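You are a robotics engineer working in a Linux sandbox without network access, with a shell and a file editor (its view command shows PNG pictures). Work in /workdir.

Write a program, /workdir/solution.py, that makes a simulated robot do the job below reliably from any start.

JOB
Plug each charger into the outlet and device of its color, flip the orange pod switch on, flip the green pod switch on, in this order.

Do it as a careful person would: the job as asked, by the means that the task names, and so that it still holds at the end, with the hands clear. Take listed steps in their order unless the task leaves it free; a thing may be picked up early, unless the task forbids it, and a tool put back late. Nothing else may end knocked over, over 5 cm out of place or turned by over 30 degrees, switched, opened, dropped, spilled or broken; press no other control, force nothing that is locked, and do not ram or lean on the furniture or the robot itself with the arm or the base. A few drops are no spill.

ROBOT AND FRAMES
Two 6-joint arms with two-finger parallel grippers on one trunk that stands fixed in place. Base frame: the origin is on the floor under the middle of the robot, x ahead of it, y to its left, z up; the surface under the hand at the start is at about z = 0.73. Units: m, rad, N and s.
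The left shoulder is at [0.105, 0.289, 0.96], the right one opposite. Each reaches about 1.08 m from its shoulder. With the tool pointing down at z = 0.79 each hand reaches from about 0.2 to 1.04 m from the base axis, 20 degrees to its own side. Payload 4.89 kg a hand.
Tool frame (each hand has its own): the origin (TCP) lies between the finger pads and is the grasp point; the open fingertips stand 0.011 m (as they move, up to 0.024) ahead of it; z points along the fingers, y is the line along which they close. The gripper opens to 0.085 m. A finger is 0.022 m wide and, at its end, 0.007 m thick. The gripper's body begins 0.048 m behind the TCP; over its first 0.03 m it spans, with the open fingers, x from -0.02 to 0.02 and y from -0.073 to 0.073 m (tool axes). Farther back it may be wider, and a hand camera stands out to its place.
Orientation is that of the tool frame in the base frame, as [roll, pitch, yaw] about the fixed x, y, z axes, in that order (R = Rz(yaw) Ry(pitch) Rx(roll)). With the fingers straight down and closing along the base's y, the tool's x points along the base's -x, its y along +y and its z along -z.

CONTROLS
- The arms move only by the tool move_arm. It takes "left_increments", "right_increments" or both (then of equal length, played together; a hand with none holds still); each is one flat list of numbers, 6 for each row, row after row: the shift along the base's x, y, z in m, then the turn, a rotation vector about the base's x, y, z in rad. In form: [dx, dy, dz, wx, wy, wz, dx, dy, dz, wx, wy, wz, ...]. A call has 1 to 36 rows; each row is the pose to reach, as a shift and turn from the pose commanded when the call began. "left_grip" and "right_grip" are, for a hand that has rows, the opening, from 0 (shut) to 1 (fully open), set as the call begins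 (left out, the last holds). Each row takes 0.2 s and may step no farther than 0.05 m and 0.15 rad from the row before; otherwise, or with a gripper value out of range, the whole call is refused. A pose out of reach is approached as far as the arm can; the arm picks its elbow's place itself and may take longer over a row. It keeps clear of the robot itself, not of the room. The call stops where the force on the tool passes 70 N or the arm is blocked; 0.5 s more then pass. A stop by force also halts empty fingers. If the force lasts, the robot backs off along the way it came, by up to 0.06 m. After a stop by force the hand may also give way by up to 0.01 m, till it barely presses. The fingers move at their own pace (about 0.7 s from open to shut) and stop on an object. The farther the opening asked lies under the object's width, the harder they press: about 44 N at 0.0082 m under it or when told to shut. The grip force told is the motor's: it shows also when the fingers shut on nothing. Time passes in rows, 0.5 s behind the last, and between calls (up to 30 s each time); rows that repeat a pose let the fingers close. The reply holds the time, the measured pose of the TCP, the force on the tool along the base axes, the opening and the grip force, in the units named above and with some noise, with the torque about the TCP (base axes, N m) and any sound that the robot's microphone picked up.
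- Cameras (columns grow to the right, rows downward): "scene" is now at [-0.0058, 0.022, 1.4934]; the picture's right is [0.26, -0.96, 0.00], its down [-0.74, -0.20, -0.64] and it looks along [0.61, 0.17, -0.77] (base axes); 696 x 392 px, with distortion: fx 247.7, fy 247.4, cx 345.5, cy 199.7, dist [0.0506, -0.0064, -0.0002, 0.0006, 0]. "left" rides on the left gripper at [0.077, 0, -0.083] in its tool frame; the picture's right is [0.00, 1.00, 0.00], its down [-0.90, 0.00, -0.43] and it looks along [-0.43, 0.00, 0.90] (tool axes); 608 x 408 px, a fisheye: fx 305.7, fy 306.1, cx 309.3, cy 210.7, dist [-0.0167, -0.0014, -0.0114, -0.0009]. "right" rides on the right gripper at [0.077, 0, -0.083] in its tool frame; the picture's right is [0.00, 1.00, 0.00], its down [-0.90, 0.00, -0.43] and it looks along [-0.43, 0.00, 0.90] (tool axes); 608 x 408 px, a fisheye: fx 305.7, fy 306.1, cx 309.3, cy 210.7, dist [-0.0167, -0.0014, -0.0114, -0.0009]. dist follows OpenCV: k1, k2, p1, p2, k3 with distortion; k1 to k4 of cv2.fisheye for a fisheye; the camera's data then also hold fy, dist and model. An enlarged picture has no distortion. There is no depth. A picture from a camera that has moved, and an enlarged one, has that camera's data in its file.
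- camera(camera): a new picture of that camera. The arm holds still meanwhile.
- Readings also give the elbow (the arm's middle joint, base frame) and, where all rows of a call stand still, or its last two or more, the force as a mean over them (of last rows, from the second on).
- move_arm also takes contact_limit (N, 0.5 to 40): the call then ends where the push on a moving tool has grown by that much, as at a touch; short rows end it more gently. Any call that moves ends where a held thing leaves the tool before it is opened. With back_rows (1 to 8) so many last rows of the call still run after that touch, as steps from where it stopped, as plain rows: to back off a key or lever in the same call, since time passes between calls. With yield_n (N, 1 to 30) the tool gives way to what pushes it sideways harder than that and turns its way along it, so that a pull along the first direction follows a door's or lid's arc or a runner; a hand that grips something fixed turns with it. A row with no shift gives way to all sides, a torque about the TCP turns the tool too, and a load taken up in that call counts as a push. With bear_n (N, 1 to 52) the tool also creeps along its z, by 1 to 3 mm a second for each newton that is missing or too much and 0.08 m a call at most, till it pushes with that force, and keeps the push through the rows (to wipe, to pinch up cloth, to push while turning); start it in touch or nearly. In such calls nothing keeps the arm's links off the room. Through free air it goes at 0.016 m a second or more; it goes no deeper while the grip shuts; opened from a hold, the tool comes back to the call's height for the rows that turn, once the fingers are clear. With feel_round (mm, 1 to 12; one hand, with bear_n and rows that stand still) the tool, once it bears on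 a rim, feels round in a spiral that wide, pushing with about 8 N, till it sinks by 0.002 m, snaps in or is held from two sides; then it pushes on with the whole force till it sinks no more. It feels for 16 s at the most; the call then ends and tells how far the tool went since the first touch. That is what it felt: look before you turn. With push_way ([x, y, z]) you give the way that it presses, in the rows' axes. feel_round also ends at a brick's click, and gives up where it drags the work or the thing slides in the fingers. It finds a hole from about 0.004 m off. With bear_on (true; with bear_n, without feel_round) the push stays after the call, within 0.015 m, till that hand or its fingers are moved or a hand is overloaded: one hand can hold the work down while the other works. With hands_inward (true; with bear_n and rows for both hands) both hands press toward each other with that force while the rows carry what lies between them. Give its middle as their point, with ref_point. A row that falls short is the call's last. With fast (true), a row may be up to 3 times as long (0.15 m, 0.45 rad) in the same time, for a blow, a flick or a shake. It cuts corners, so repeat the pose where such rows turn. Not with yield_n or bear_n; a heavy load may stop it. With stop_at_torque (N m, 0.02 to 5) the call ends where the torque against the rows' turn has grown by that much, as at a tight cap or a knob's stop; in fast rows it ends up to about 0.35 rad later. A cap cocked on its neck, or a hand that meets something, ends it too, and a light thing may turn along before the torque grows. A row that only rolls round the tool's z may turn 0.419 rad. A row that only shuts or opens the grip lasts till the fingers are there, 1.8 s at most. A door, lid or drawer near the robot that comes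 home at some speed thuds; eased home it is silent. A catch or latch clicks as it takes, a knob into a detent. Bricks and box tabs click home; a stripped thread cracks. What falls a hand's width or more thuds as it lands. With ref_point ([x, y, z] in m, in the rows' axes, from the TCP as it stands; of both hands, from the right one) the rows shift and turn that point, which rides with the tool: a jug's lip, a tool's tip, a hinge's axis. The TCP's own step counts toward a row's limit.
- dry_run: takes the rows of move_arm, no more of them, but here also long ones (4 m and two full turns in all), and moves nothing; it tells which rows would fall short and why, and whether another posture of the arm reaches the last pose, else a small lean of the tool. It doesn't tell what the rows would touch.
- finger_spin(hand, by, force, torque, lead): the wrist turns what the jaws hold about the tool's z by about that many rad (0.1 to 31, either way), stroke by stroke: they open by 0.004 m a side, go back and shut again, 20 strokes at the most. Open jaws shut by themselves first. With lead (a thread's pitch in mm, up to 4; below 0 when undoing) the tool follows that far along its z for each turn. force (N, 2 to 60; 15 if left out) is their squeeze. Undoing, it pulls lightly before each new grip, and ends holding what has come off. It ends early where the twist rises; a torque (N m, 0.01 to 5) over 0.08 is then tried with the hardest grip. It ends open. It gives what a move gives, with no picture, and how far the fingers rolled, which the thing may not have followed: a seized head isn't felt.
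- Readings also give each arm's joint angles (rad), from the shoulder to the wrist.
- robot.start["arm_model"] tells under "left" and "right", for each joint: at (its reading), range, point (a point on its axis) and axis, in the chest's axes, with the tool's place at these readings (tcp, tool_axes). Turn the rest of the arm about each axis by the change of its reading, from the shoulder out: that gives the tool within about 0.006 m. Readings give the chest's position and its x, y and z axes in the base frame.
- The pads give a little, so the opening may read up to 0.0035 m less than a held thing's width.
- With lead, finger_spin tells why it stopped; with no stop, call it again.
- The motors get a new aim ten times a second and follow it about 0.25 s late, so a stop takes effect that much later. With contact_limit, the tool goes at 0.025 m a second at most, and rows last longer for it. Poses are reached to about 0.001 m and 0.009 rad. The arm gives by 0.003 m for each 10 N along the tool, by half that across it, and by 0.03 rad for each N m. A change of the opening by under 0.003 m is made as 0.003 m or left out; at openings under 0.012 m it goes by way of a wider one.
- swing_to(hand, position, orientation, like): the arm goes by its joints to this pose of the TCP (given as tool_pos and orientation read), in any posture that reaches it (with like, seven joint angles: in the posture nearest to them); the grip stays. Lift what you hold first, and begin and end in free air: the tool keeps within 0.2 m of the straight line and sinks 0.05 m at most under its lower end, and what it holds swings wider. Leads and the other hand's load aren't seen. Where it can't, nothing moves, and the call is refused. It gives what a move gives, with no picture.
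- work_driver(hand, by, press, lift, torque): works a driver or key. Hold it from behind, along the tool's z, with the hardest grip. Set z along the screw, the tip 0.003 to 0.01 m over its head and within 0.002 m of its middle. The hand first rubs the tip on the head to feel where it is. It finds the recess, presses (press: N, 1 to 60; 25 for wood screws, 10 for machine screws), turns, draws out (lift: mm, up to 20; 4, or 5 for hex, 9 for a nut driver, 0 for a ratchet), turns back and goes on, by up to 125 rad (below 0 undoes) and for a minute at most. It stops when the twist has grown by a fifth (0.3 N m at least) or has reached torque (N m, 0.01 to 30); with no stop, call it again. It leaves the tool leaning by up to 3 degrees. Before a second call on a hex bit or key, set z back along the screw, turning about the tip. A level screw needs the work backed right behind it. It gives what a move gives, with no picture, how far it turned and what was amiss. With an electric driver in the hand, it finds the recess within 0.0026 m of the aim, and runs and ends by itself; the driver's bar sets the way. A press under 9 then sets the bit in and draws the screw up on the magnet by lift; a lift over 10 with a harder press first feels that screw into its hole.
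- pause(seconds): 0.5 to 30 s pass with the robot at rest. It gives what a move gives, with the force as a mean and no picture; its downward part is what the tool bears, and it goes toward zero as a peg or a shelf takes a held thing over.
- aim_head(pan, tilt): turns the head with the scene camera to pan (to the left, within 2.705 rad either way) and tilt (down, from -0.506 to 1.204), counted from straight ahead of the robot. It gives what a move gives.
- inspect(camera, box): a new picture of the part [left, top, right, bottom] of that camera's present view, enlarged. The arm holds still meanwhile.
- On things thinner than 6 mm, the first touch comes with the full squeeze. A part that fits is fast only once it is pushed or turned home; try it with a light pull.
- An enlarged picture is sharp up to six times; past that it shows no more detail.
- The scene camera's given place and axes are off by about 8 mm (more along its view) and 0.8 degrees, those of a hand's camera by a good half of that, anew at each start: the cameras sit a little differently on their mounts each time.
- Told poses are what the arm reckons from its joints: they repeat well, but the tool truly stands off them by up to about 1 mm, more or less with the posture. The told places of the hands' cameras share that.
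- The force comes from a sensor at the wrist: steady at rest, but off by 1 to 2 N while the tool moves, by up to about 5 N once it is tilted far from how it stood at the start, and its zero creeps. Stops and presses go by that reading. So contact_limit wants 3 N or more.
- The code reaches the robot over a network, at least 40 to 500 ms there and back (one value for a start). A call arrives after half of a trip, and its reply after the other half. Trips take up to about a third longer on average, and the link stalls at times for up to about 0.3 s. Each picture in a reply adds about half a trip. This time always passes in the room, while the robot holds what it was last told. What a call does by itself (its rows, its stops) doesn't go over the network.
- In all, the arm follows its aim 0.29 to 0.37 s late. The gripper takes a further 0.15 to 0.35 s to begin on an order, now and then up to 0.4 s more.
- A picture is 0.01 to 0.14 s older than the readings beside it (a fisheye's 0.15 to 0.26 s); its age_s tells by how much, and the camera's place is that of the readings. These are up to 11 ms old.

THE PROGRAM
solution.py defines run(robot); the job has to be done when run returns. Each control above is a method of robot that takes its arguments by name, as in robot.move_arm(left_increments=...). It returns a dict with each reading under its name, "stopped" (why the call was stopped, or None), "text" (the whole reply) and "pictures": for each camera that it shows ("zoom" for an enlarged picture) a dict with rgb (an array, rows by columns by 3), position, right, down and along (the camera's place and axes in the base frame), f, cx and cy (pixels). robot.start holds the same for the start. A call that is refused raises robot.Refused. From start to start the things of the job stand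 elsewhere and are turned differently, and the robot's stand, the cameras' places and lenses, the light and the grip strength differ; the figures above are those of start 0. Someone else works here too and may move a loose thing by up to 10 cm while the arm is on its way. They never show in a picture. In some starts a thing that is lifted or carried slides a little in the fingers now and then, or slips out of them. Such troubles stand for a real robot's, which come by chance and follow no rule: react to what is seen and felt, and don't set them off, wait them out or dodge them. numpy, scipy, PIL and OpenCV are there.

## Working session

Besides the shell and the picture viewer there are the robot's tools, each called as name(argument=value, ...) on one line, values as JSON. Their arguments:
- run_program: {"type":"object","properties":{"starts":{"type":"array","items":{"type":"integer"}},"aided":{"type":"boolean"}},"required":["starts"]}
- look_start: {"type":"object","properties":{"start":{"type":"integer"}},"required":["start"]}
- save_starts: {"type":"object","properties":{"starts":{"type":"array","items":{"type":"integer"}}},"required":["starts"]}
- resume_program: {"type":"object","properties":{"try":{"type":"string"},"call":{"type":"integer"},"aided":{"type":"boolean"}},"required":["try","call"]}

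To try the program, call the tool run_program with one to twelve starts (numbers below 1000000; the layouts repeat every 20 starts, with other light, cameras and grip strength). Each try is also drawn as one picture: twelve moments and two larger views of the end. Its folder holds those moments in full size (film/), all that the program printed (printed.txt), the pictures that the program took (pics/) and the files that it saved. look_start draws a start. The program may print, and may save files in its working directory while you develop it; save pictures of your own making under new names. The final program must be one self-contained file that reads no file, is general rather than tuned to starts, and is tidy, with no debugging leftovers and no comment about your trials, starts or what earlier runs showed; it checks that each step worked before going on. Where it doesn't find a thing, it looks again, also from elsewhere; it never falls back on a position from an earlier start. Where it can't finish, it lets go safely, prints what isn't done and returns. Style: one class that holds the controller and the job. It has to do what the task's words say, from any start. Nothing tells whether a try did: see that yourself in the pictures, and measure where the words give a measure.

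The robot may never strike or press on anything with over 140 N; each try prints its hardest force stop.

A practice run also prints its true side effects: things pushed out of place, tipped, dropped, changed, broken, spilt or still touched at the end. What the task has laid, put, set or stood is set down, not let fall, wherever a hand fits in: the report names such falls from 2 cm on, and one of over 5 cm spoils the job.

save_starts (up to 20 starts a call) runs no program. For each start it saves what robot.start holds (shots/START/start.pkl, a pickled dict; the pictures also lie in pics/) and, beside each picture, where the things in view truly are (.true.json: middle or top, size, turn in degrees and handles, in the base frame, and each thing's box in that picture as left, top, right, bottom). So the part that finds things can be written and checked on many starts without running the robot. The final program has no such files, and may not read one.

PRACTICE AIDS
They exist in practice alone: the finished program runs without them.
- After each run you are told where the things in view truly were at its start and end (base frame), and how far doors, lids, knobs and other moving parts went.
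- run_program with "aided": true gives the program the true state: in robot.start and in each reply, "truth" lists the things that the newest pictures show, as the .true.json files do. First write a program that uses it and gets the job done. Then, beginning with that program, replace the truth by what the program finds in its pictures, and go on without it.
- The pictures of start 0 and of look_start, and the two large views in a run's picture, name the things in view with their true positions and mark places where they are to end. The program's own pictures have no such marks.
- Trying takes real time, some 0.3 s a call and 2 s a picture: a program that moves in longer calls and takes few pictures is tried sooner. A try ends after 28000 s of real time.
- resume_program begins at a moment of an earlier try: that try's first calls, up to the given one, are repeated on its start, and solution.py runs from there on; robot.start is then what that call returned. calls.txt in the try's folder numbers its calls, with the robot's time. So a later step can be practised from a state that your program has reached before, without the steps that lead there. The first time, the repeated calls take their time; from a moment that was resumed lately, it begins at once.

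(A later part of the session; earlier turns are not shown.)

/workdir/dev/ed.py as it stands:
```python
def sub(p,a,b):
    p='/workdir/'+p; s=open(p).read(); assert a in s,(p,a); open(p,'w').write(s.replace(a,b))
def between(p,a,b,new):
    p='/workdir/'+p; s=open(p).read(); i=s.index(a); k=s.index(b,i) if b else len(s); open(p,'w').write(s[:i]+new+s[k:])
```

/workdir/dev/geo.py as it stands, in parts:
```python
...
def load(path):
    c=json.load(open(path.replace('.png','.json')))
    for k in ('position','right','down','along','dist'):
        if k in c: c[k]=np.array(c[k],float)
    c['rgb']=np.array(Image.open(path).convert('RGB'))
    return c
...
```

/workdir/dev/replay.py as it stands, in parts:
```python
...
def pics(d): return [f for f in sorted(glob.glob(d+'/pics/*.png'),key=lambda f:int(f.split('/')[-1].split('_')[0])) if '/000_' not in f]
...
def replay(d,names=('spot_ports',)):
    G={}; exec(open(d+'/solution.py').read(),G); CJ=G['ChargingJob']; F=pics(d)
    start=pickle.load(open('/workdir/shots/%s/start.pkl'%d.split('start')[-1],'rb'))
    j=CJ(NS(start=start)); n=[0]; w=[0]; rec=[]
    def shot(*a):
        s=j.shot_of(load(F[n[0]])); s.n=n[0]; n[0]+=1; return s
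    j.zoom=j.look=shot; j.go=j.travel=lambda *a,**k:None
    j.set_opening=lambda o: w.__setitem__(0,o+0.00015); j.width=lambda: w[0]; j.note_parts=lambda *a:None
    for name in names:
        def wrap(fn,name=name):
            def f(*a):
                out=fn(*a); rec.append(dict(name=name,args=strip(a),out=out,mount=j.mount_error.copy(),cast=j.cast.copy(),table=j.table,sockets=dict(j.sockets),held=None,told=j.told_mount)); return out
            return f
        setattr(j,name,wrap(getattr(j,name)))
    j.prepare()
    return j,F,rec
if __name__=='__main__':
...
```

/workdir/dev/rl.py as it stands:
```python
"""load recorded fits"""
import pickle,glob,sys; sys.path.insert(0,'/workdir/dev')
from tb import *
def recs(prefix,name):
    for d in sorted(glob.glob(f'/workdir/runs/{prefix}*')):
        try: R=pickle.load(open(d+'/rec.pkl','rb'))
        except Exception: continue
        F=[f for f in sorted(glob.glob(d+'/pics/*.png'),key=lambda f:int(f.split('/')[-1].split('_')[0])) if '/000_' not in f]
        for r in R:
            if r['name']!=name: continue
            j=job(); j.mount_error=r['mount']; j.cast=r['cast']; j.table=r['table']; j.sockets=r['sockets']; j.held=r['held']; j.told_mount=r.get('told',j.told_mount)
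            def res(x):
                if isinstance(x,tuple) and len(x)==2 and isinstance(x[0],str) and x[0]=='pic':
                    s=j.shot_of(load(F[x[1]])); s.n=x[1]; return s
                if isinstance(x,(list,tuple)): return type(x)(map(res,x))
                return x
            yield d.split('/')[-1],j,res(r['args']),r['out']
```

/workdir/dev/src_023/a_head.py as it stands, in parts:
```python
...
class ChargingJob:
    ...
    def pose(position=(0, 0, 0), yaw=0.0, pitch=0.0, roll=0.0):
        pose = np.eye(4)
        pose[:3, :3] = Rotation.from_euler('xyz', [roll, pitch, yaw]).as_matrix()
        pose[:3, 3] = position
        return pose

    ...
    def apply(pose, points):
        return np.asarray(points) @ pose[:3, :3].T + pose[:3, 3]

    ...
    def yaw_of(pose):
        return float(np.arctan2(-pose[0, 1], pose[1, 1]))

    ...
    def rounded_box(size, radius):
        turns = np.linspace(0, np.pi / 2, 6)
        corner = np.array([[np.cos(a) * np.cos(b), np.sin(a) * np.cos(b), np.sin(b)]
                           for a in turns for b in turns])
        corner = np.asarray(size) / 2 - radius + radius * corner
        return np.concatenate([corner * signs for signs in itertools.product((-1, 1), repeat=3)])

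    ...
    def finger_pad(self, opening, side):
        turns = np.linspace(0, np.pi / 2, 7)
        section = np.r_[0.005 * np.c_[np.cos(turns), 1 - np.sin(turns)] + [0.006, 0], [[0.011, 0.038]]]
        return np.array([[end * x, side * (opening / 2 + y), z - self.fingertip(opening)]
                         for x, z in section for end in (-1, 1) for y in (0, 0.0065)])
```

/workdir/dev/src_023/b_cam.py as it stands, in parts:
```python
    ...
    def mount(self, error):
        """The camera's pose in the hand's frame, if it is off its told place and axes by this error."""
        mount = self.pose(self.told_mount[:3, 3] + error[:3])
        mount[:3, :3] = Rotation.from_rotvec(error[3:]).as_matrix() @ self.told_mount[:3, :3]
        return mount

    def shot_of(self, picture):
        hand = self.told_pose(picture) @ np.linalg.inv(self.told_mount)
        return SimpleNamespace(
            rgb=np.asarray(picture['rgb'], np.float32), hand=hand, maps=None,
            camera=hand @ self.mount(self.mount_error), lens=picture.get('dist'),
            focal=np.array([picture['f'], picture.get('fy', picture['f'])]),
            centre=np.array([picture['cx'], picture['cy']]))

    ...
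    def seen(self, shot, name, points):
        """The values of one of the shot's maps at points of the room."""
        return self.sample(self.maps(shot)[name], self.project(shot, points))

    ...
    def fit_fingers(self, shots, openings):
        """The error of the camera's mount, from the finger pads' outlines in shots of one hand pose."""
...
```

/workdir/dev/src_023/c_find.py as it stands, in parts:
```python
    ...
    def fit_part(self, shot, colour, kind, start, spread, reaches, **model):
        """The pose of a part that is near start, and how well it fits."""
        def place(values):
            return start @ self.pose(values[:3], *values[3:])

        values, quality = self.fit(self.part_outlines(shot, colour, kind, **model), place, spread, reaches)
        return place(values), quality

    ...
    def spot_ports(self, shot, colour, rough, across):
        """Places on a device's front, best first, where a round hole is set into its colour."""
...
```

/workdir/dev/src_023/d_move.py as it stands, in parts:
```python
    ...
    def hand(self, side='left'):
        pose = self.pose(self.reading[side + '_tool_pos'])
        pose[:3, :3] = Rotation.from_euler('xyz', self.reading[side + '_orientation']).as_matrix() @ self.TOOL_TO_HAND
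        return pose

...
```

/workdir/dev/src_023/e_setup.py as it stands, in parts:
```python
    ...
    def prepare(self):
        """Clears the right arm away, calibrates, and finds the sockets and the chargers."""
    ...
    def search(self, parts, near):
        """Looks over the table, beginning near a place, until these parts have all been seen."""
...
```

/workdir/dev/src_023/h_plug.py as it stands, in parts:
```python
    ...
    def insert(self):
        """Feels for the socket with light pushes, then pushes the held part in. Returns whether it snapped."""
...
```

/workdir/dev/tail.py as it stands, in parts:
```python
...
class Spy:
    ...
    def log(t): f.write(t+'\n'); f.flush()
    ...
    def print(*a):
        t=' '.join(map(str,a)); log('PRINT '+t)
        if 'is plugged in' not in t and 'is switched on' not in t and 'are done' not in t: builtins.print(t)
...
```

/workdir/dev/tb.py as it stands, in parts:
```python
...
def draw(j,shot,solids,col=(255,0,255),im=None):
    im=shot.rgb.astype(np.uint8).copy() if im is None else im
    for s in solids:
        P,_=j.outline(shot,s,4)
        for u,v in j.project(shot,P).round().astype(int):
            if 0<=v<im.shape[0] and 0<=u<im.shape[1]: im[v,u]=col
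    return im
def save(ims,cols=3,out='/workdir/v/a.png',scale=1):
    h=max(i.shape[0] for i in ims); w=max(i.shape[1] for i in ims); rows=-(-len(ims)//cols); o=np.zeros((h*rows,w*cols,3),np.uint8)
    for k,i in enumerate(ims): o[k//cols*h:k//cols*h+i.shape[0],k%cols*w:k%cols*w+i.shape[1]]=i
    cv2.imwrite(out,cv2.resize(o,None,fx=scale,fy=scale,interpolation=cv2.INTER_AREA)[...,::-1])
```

```bash
cd /workdir; cat > /tmp/q2.py <<'E'
import sys; sys.path.insert(0,'/workdir/dev')
from replay import *
from tb import CJ,draw,save
ims=[]
for d in sorted(glob.glob('/workdir/runs/02[23]*')):
    F=pics(d); start=pickle.load(open('/workdir/shots/%s/start.pkl'%d.split('start')[-1],'rb'))
    j=CJ(NS(start=start)); S=lambda n:j.shot_of(load(F[n])); out=[]
    for op in ([0.0852,0.0281],[0.08515,0.02815],[0.0852,0.0284],[0.0852,0.0278]):
        e,q=j.fit_fingers([S(0),S(1)],op); out.append(f'{np.round(e*1e3,1).tolist()} {q:.2f}')
        if d[-3:] in('186','194') and op[1] in(0.0281,0.02815):
            for n in (0,1):
                s=S(n); s.camera=j.mount(e); ims.append(draw(j,s,[j.finger_pad(op[n],k) for k in(-1,1)]))
    print(d[-3:],out[0],[o[-4:] for o in out[1:]], out[1] if d[-3:] in('186','194') else '')
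save(ims,4,scale=0.6)
E
python3 /tmp/q2.py; grep -h fit_fingers runs/0{18,19,20,21}*/log.txt | awk '{print $NF}' | sort | tr '\n' ' '
```

```text
180 [-3.3, -4.0, -0.6, -1.3, -1.3, -2.0] 0.92 ['0.93', '0.93', '0.89'] 
181 [-3.0, -1.9, 1.1, -3.2, 2.1, 2.7] 0.72 ['0.71', '0.46', '0.97'] 
182 [5.0, -2.3, -14.0, -0.2, 3.5, -3.9] 0.91 ['0.85', '0.65', '0.96'] 
183 [-0.9, -2.4, -1.0, -4.0, 1.6, 1.0] 0.71 ['0.71', '0.69', '0.97'] 
184 [-8.8, -3.6, 1.5, -6.9, 2.1, 0.9] 0.99 ['0.99', '0.99', '0.99'] 
185 [-2.1, -0.4, 4.3, -0.8, -0.6, 0.8] 0.91 ['0.92', '0.92', '0.88'] 
186 [-2.9, -0.1, -0.8, -2.2, 5.3, 4.5] 0.71 ['0.67', '0.62', '0.92'] [-2.5, 0.3, -2.2, -3.9, 1.3, 3.5] 0.67
187 [2.2, 1.4, 0.1, 2.3, -0.4, -5.5] 0.97 ['0.97', '0.78', '0.97'] 
188 [0.5, -1.3, -9.3, 3.3, 2.0, -3.5] 0.94 ['0.94', '0.94', '0.90'] 
189 [-0.8, 0.1, -0.6, -0.0, 1.9, -5.3] 0.94 ['0.94', '0.93', '0.93'] 
190 [-8.6, 2.1, 5.3, 2.1, 1.5, 0.5] 0.95 ['0.75', '0.71', '0.96'] 
191 [-1.9, -4.1, 6.1, -0.4, -4.2, -1.4] 0.96 ['0.96', '0.97', '0.72'] 
192 [1.9, 1.1, -5.8, -1.3, 0.2, 4.2] 0.88 ['0.92', '0.97', '0.72'] 
193 [-1.1, 2.7, 5.9, 1.4, -2.3, 1.7] 0.97 ['0.97', '0.97', '0.91'] 
194 [-0.4, 0.9, 2.9, 4.2, 3.7, -3.2] 0.81 ['0.67', '0.61', '0.93'] [-0.6, 0.8, 2.4, 5.6, 0.8, -3.2] 0.67
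195 [2.8, 0.3, 1.6, 1.3, -2.3, -4.1] 0.98 ['0.98', '0.98', '0.86'] 
196 [-9.7, 1.6, 11.4, 1.5, 0.9, 0.6] 0.76 ['0.72', '0.72', '0.98'] 
197 [3.6, 3.6, -6.0, 3.0, -2.6, 0.5] 0.93 ['0.96', '0.96', '0.73'] 
198 [0.3, 1.8, 0.6, 1.2, -1.7, -1.6] 0.90 ['0.90', '0.92', '0.72'] 
199 [7.5, -4.2, -11.8, 0.7, 5.0, -4.2] 0.94 ['0.94', '0.89', '0.92'] 
0.9167) 0.9214) 0.9217) 0.9224) 0.9228) 0.9237) 0.9244) 0.9306) 0.9321) 0.9325) 0.9336) 0.9458) 0.9469) 0.9498) 0.9567) 0.9587) 0.9604) 0.9635) 0.9646) 0.9648) 0.9651) 0.9654) 0.9667) 0.9673) 0.9685) 0.9702) 0.9732) 0.9735) 0.975) 0.9754) 0.9767) 0.9833) 0.9906) 0.9953) 
```

View /workdir/v/a.png

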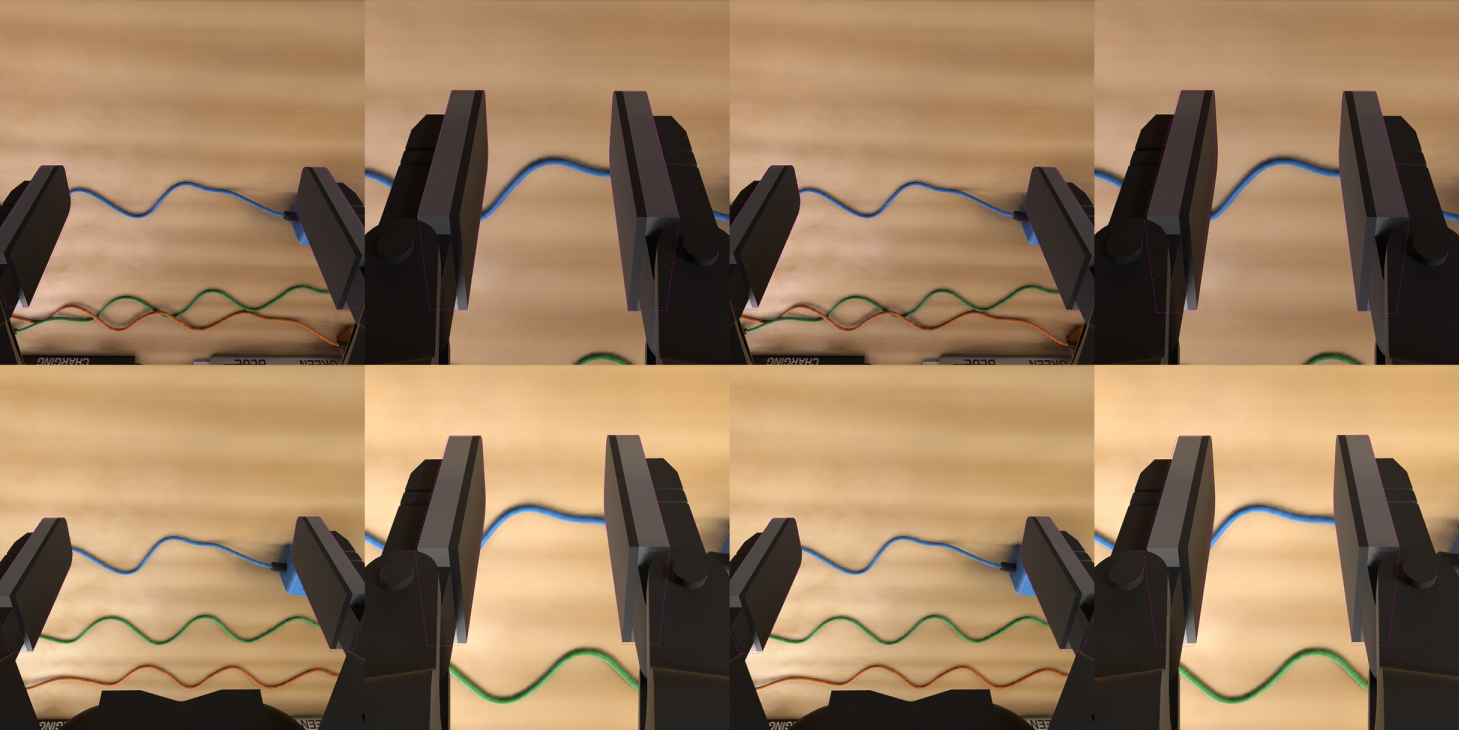

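```bash
cd /workdir; python3 - <<'E'
import sys; sys.path.insert(0,'dev')
from ed import sub
sub('dev/replay.py',"    j.prepare()\n","""    ff=j.fit_fingers
    j.fit_fingers=lambda s,o: max((ff(s,[0.0852,x]) for x in (0.0277,0.0279,0.0281,0.0283,0.0285)),key=lambda r:r[1])
    j.prepare()
""")
E
python3 dev/replay.py 022 | cut -c1-170; python3 dev/replay.py 023 | cut -c1-170
cat > dev/t_port2.py <<'E'
from rl import *
rows=[]
for pre in ('014','015','016','018','019','020','021','022','023'):
  for d,j,a,o in recs(pre,'spot_ports'):
    shot,colour,rough,across=a
    C=j.spot_ports(*a); yaw=j.yaw_of(rough); f=[]
    for p in C:
        x=round((rough[0,3]-0.02)/0.05)*0.05+0.02
        cam=shot.camera[:3,3]; q=cam+(p-cam)*(x-cam[0])/(p[0]-cam[0])
        y0={'orange':0.186,'green':0.106,'blue':-0.01}[colour]; dy=(q[1]-y0+0.025)%0.05-0.025
        true=abs(dy)<0.003 and abs(q[2]-0.73-j.PORT_HEIGHTS[colour])<0.004
        t=np.linspace(0,2*np.pi,12,endpoint=False); ring=np.c_[0*t,np.cos(t),np.sin(t)]
        lv=lambda r: j.seen(shot,'level',j.apply(j.pose(p,yaw),r*ring))
        f.append((true,float(np.mean([lv(0.0003),lv(0.001)])/np.median(lv(0.005))),float(np.median(lv(0.005)))))
    rows.append((d,colour,across>0.02,f))
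pickle.dump(rows,open('/tmp/ports.pkl','wb'))
for wide in (True,False):
  for c in CJ.COLOURS:
    R=[r for r in rows if r[1]==c and r[2]==wide]
    T=[x[1] for r in R for x in r[3] if x[0]]; Fa=[x[1] for r in R for x in r[3] if not x[0]]
    print('wide' if wide else 'close',c,len(R),'first true',sum(bool(r[3]) and r[3][0][0] for r in R),'any',sum(any(x[0] for x in r[3]) for r in R),'true ratio',np.round(np.percentile(T,[0,50,95,100]),2),'false',len(Fa),np.round(np.percentile(Fa,[0,5,50,100]),2) if Fa else '')
for r in rows:
    if not(r[3] and r[3][0][0]): print(r[:3],[(x[0],round(x[1],2),int(x[2])) for x in r[3]])
E
cd dev; python3 t_port2.py
```

```text
180 [-3.3 -4.1 -0.1 -1.1  0.6 -1.4] 20.1 -15.4 772.4 | 20.2 -0.4 772.4 | 20.0 14.7 772.4 | 19.9 -13.9 776.5 | 19.8 6.3 776.5 | 19.7 -10.3 763.0
181 [-3.1 -2.   1.1 -3.7  1.9  3.5] 20.2 -16.2 773.2 | 20.3 -0.9 773.2 | 20.1 14.1 773.2 | 19.7 -14.3 777.6 | 19.8 5.5 777.6 | 19.4 -10.9 764.1
182 [  5.   -2.7 -14.6   3.2   0.9  -1.7] 20.9 -15.5 772.3 | 21.2 -0.8 772.3 | 20.7 14.6 772.3 | 20.2 -14.2 776.6 | 20.1 5.7 776.6 | 19.9 -11.0 763.1
183 [-1.  -2.6 -0.9 -4.7  1.9  2. ] 19.9 -13.9 772.5 | 19.9 1.0 772.5 | 19.7 16.0 772.5 | 20.3 -12.2 776.4 | 20.5 7.9 776.4 | 20.3 -9.1 762.9
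184 [-8.8 -3.9  1.7 -4.9  3.   2.1] 19.9 -15.4 773.2 | 19.5 -0.4 773.2 | 19.4 14.8 773.2 | 19.7 -13.9 777.0 | 19.9 6.0 777.0 | 19.7 -10.2 763.5
185 [-2.2 -0.5  4.7 -0.5  0.7  1.2] 21.0 -15.0 772.9 | 21.3 -0.2 772.9 | 21.2 14.4 772.9 | 21.9 -13.9 776.2 | 21.6 5.9 776.2 | 21.4 -10.9 762.7
186 [-2.5  0.2 -2.4 -5.2  1.   4.8] 21.3 -15.2 773.0 | 21.3 -0.2 773.0 | 21.3 14.4 773.0 | 20.5 -13.9 777.8 | 20.5 5.8 777.8 | 20.2 -10.7 764.3
187 [ 2.2  1.3 -0.7  2.6 -3.6 -5.2] 20.6 -15.4 771.5 | 20.1 -0.2 771.5 | 20.3 14.8 771.5 | 20.0 -13.6 775.5 | 20.1 6.3 775.5 | 19.9 -10.0 762.0
the port of the blue device was not found; looking again
190 [-8.6  2.   4.7  1.9 -1.1  0.8] 21.0 -16.1 772.6 | 20.5 -0.9 772.6 | 20.6 14.0 772.6 | 20.2 -14.6 776.7 | 20.1 5.3 776.7 | 19.9 14.4 763.2
191 [-2.  -4.1  6.8 -0.6 -2.  -1.5] 19.4 -15.2 771.4 | 19.5 0.1 771.4 | 19.5 15.4 771.4 | 18.6 -13.0 776.3 | 18.7 7.0 776.3 | 18.6 -9.5 762.8
192 [ 2.   0.6 -5.1  1.4  4.3  7.4] 20.4 -15.7 772.4 | 20.5 -0.5 772.4 | 20.5 14.5 772.4 | 19.6 -13.8 777.3 | 19.6 6.1 777.3 | 19.3 -10.3 763.8
193 [-1.1  2.7  5.9  1.4 -2.3  1.7] 20.3 -15.7 772.4 | 20.2 -0.5 772.4 | 20.1 14.6 772.4 | 19.6 -13.9 776.9 | 19.9 6.0 776.9 | 19.6 -10.2 763.4
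194 [-0.3  0.6  2.7  5.5  4.1 -2.7] 20.1 -15.5 772.7 | 20.0 -0.3 772.7 | 19.8 14.7 772.7 | 19.1 -13.8 777.6 | 19.2 6.3 777.6 | 19.4 -10.3 764.1
195 [ 2.8  0.3  2.   1.6 -0.3 -3.9] 19.7 -15.2 771.9 | 19.8 -0.4 771.9 | 19.6 15.0 771.9 | 19.4 -13.6 776.3 | 19.3 6.5 776.3 | 19.0 -10.1 762.8
196 [-9.6  1.1 11.3  3.5  0.9  3.2] 21.2 -15.2 773.2 | 21.2 -0.2 773.2 | 21.5 14.7 773.2 | 20.4 -13.7 778.3 | 20.3 6.1 778.3 | 20.5 -10.6 764.8
197 [ 3.6  3.3 -5.4  5.4 -0.2  2.2] 19.7 -15.2 772.1 | 19.7 0.0 772.1 | 19.9 14.9 772.1 | 19.1 -13.3 776.7 | 19.1 6.8 776.7 | 18.8 -9.7 763.2
198 [ 0.4  1.6  1.8  2.6  3.8 -0.1] 19.9 -15.1 772.7 | 19.8 0.1 772.7 | 20.0 15.0 772.7 | 19.7 -13.4 776.9 | 19.9 6.4 776.9 | 19.4 -9.8 763.4
199 [  7.5  -4.2 -11.8   0.7   5.   -4.2] 21.3 -16.1 772.8 | 21.0 -1.0 772.8 | 21.0 14.1 772.8 | 20.2 -14.6 777.3 | 20.0 5.2 777.3 | 19.6 -11.4 763.8
wide orange 69 first true 69 any 69 true ratio [0.2  0.27 0.31 0.32] false 62 [0.76 0.77 0.79 0.86]
wide green 69 first true 68 any 68 true ratio [0.24 0.43 0.51 0.56] false 26 [0.82 0.82 0.84 1.74]
wide blue 69 first true 68 any 69 true ratio [0.23 0.33 0.41 0.46] false 63 [0.94 1.03 1.07 1.66]
close orange 138 first true 138 any 138 true ratio [0.22 0.27 0.29 0.31] false 244 [0.25 0.51 0.88 1.26]
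close green 138 first true 137 any 138 true ratio [0.29 0.44 0.51 0.55] false 273 [0.15 0.37 0.83 2.79]
close blue 138 first true 136 any 136 true ratio [0.22 0.35 0.45 0.51] false 121 [1.   1.03 1.11 1.31]
('016_start93', 'green', True) []
('022_start187', 'green', False) [(np.False_, 0.87, 49), (np.True_, 0.36, 94), (np.False_, 0.77, 185)]
('023_start190', 'blue', True) [(np.False_, 1.1, 93), (np.True_, 0.33, 96)]
('023_start190', 'blue', False) [(np.False_, 1.09, 110)]
('023_start190', 'blue', False) [(np.False_, 1.12, 101)]Traceback (most recent call last):
  File "/workdir/dev/replay.py", line 31, in <module>
    j,F,rec=replay(d); pickle.dump(rec,open(d+'/rec.pkl','wb'))
            ~~~~~~^^^
  File "/workdir/dev/replay.py", line 27, in replay
    j.prepare()
    ~~~~~~~~~^^
  File "<string>", line 727, in prepare
RuntimeError: the power strip and the holder were not both found
```

```bash
cd /workdir; cat > /tmp/q3.py <<'E'
import sys; sys.path.insert(0,'/workdir/dev')
from replay import *
from tb import draw,save
from scipy.spatial.transform import Rotation as Ro
d='/workdir/runs/023_start193'
j,F,rec=replay(d)
P=lambda n:j.shot_of(load(d+f'/pics/{n}_zoom.png'))
def b(x): return f"{np.round(x[:3,3]*1e3,1).tolist()} ypr{np.round(Ro.from_matrix(x[:3,:3]).as_euler('xyz',degrees=True)[::-1],1).tolist()}"
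part=('green','charger'); ims=[]; sh=j.SHAPES['charger']; body=j.rounded_box(sh.size,sh.radius)
for first,ns in (('119',('125','130')),('273',('279','282'))):
  grip=j.pose([0.003,0,-0.0112])
  for n in ns:
    s=P(n); start=s.hand@grip
    for slide,tilt in ((0.0008, 0.02), (0.0008, 0.2), (0.005, 0.2)):
        pose,q=j.fit_part(s,*part,start,[0.002 + slide, 0.0005, slide, 0.005, tilt, 0.005],(60,40,25,15,8,4),hidden='flanks')
        print(n,'hand',b(s.hand),'grip',b(np.linalg.inv(s.hand)@pose),round(q,2))
        if q>0.7 and np.linalg.norm(pose[:3,3]-start[:3,3])<0.002: break
    grip=np.linalg.inv(s.hand)@pose; ims.append(draw(j,s,[j.apply(pose,body)]))
home=j.home(part)
for n,loose in (('196',1),('198',2),('200',3)):
    s=P(n)
    for out in (0,0.016/3,0.032/3,0.014):
        spread = [0.004, *(loose * np.array([0.001, 0.0003, 0.03, 0.01, 0.01]))]
        pose,q=j.fit_part(s,*part,home@j.pose([-out,0,0]),spread,(30,15,8,4),hidden='front')
        print(n,out,b(np.linalg.inv(home)@pose),round(q,2))
    ims.append(draw(j,s,[j.apply(pose,body)]))
save(ims,4,scale=0.6)
E
python3 /tmp/q3.py; grep -A3 -E "^= fit_part \(pic3[01] green" runs/024_start193/log.txt | grep -E "measure_grip|fit_part" | cut -c1-260
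```

```text
125 hand [566.0, 609.5, 760.1] ypr[83.9, 0.1, 0.1] grip [3.3, -0.1, -12.1] ypr[-0.1, -0.1, 0.0] 0.99
130 hand [646.9, 449.3, 802.5] ypr[-0.0, 0.3, 0.3] grip [3.0, -0.1, -14.6] ypr[0.0, -0.0, -0.1] 0.81
130 hand [646.9, 449.3, 802.5] ypr[-0.0, 0.3, 0.3] grip [2.7, -0.1, -13.5] ypr[0.0, 4.9, -0.1] 0.67
130 hand [646.9, 449.3, 802.5] ypr[-0.0, 0.3, 0.3] grip [3.2, -0.0, -15.2] ypr[0.1, -2.3, -0.1] 0.9
279 hand [634.2, 447.7, 760.8] ypr[-9.8, 0.1, -0.5] grip [3.4, -0.0, -11.8] ypr[0.1, -0.1, 0.1] 0.95
282 hand [646.5, 449.4, 801.0] ypr[-0.6, 0.1, -0.5] grip [3.3, -0.0, -11.8] ypr[0.1, -0.2, 0.2] 0.98
196 0 [-3.8, -0.2, -0.1] ypr[-0.3, -0.1, 0.0] 0.45
196 0.005333333333333333 [-8.8, 0.2, -0.1] ypr[0.3, -0.1, -0.1] 0.33
196 0.010666666666666666 [-9.7, -0.1, -0.1] ypr[-0.1, -0.1, -0.0] 0.49
196 0.014 [-9.7, -0.2, -0.1] ypr[-0.2, -0.1, -0.0] 0.5
198 0 [-1.7, 0.2, -0.4] ypr[-0.0, -0.3, 0.1] 0.23
198 0.005333333333333333 [-8.0, -0.1, -0.3] ypr[-0.6, -0.2, 0.4] 0.47
198 0.010666666666666666 [-10.0, 0.3, -0.4] ypr[0.2, -0.4, 0.1] 0.33
198 0.014 [-10.0, 0.3, -0.4] ypr[0.2, -0.3, 0.1] 0.33
200 0 [-4.9, 0.4, -0.9] ypr[0.6, -0.5, 1.5] 0.56
200 0.005333333333333333 [-7.8, 0.2, -0.9] ypr[0.4, -0.8, 0.2] 0.56
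200 0.010666666666666666 [-9.5, -0.1, -1.0] ypr[-0.1, -0.5, -0.4] 0.6
200 0.014 [-9.6, -0.1, -1.0] ypr[-0.1, -0.6, -0.4] 0.62
= fit_part (pic30 green charger <[567.7, 612.6, 748.9] ypr[83.8, -0.1, 0.0]> (0.0028 0.0005 0.0008 0.005 0.02 0.005) (60 40 25 15 8 4)) -> (<[567.8, 613.1, 748.3] ypr[83.7, -0.2, 0.1]> 1)
< measure_grip None {part=(green charger) width=0.03 on_side=False grip=<[3.2, -0.1, -11.8] ypr[0.1, -0.2, 0.1]>}
= fit_part (pic31 green charger <[650.6, 449.0, 789.4] ypr[0.3, 0.1, -0.1]> (0.0028 0.0005 0.0008 0.005 0.02 0.005) (60 40 25 15 8 4)) -> (<[650.1, 449.2, 787.5] ypr[0.6, 0.1, -0.4]> 0.9217)
< measure_grip None {part=(green charger) width=0.03 on_side=False grip=<[2.8, 0.1, -13.7] ypr[0.3, -0.1, -0.2]>}
```

View /workdir/v/a.png

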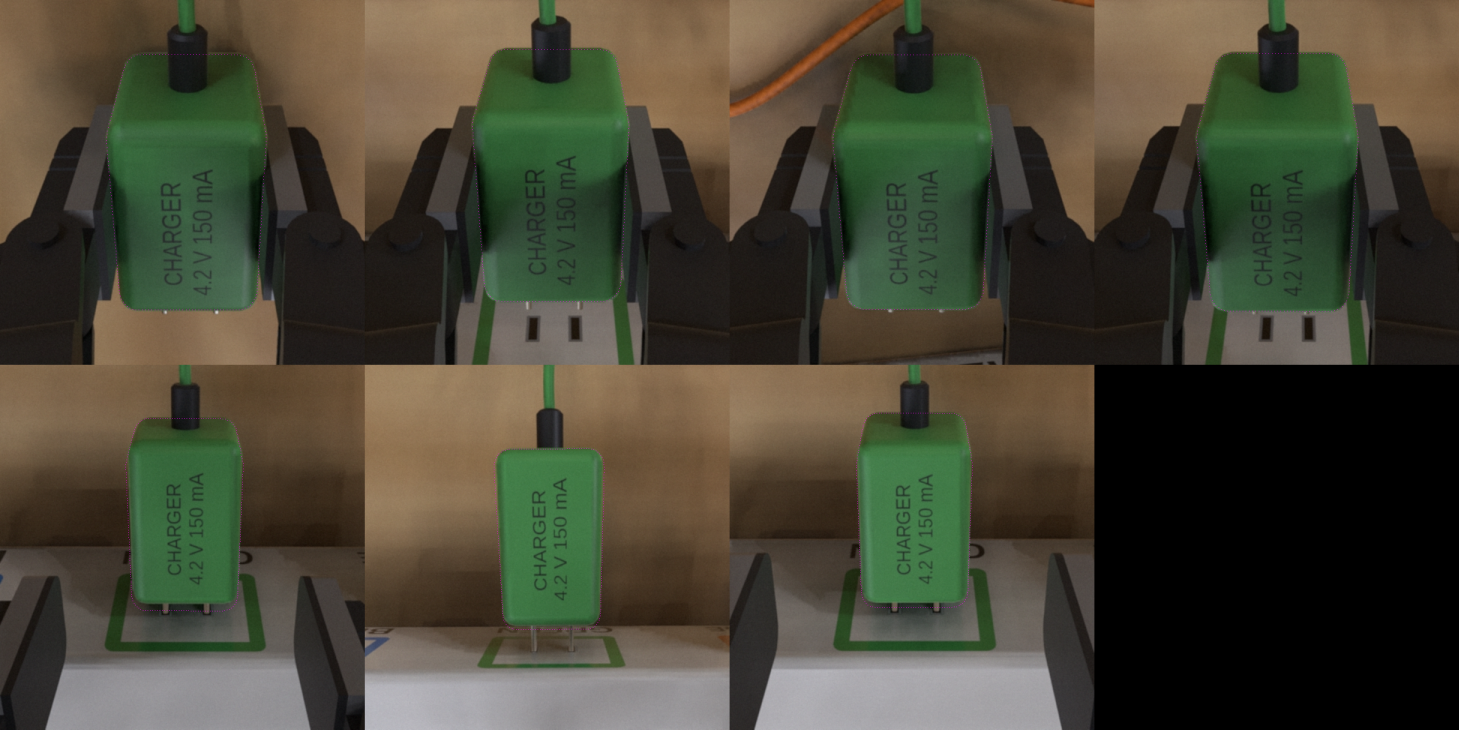

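```bash
cd /workdir; cat > /tmp/q4.py <<'E'
import sys; sys.path.insert(0,'/workdir/dev')
from replay import *
from scipy.spatial.transform import Rotation as Ro
d='/workdir/runs/023_start193'
j,F,rec=replay(d)
P=lambda n:j.shot_of(load(d+f'/pics/{n}_zoom.png'))
def b(x): return f"{np.round(x[:3,3]*1e3,1).tolist()} ypr{np.round(Ro.from_matrix(x[:3,:3]).as_euler('xyz',degrees=True)[::-1],1).tolist()}"
part=('green','charger'); home=j.home(part)
for n,loose in (('196',1),('198',2),('200',3)):
    s=P(n)
    for out in (0.016/3,0.032/3):
      for z,p in ((0.001,0.03),(0.002,0.1),(0.004,0.2)):
        spread = [0.004, 0.001*loose, z, 0.03*loose, p, 0.01*loose]
        pose,q=j.fit_part(s,*part,home@j.pose([-out,0,0]),spread,(30,15,8,4),hidden='front')
        print(n,round(out,4),z,p,b(np.linalg.inv(home)@pose),round(q,2))
E
python3 /tmp/q4.py; cat dev/ev.py; python3 - <<'E'
import glob,re,collections
C=collections.Counter()
for f in sorted(glob.glob('/workdir/runs/0*/log.txt')):
    if int(f.split('/')[-2][:3])<18: continue
    t=open(f).read()
    for m in re.finditer(r'^> insert.*?(^< insert|^PRINT)',t,re.S|re.M):
        k=re.search(r'part=\(\w+ (\w+)\)',t[m.start()-400:m.end()+100]); C[(k and k.group(1),m.group(0).count("'contact_limit': 8"))]+=1
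print(sorted(C.items(),key=str))
E
```

```text
196 0.0053 0.001 0.03 [-9.2, 0.1, -1.4] ypr[0.2, -0.5, -0.1] 0.56
196 0.0053 0.002 0.1 [-9.0, 0.0, -4.0] ypr[0.1, -4.3, 0.0] 0.87
196 0.0053 0.004 0.2 [-9.0, 0.0, -4.5] ypr[0.1, -4.8, 0.0] 0.93
196 0.0107 0.001 0.03 [-9.5, -0.1, -1.2] ypr[-0.1, -0.8, -0.0] 0.57
196 0.0107 0.002 0.1 [-9.2, 0.0, -4.0] ypr[0.1, -5.2, -0.0] 0.87
196 0.0107 0.004 0.2 [-9.1, 0.0, -4.4] ypr[0.1, -5.5, -0.0] 0.89
198 0.0053 0.001 0.03 [-8.2, -0.1, -0.9] ypr[-0.5, -0.5, 0.3] 0.48
198 0.0053 0.002 0.1 [-8.3, 0.2, -4.0] ypr[0.2, -7.2, 0.1] 0.76
198 0.0053 0.004 0.2 [-9.4, 0.2, -4.5] ypr[0.2, -6.8, -0.1] 1.0
198 0.0107 0.001 0.03 [-10.0, 0.3, -1.3] ypr[0.2, -0.9, 0.0] 0.43
198 0.0107 0.002 0.1 [-9.6, 0.2, -4.3] ypr[0.2, -5.5, 0.0] 1.0
198 0.0107 0.004 0.2 [-9.7, 0.2, -4.8] ypr[0.1, -5.4, 0.0] 1.0
200 0.0053 0.001 0.03 [-7.7, 0.2, -1.1] ypr[0.3, -0.8, 0.3] 0.6
200 0.0053 0.002 0.1 [-8.6, 0.0, -3.9] ypr[0.1, -3.0, -0.0] 0.92
200 0.0053 0.004 0.2 [-8.6, 0.1, -4.3] ypr[0.2, -3.7, 0.2] 0.97
200 0.0107 0.001 0.03 [-9.5, -0.1, -1.3] ypr[-0.1, -0.6, -0.4] 0.64
200 0.0107 0.002 0.1 [-8.9, 0.1, -3.8] ypr[0.2, -5.1, 0.1] 0.9
200 0.0107 0.004 0.2 [-8.9, 0.0, -4.1] ypr[0.2, -6.0, 0.1] 0.9
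"""events of a run, one line per start"""
import glob,re,sys,subprocess,numpy as np
for d in sorted(glob.glob(f'/workdir/runs/{sys.argv[1]}*')):
    n=d.split('/')[-1]
    L=subprocess.run(['python3','/workdir/dev/lg.py',n,'0','100000','m'],capture_output=True,text=True).stdout.splitlines()
    ev=[];F=0;probes=0;gaps=[]
    for l in L:
        m=re.search(r' F\[([-\d. ]+)\]',l)
        if m: F=max(F,np.linalg.norm([float(x) for x in m.group(1).split()]))
        m=re.search(r'> (tow|press_home|regrasp|set_down|take_back|stand_up) ?\(?\(?(\w)?\w* ?(\w)?',l)
        if m: ev.append(m.group(1)+':'+(m.group(2) or '')+(m.group(3) or ''))
        m=re.search(r'PRINT (\w)\w+ (\w)\w+ is plugged in',l)
        if m: ev.append(m.group(1).upper()+m.group(2)+(f'({probes})' if probes>1 else '')); probes=0
        elif 'PRINT' in l and 'switched on' not in l and 'all steps' not in l: ev.append('['+l.split('PRINT')[1].strip()+']')
        if '{contact_limit: 8}' in l and re.search(r'd\[(\d+\.\d) -?0\.\d -?0\.0 0\.0 0\.0 0\.0\]',l): probes+=1
        m=re.search(r'< gap_at_socket ([-\d.e]+)',l)
        if m: gaps.append(float(m.group(1))*1000)
    print(n[4:],f'F{F:.0f} gaps {min(gaps,default=0):.1f}..{max(gaps,default=0):.1f}',' '.join(ev))
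[(('charger', 0), 3), (('charger', 1), 100), (('charger', 2), 4), (('charger', 3), 1), (('plug', 0), 2), (('plug', 1), 82), (('plug', 13), 2), (('plug', 2), 19), (('plug', 4), 1), (('plug', 6), 1)]
```

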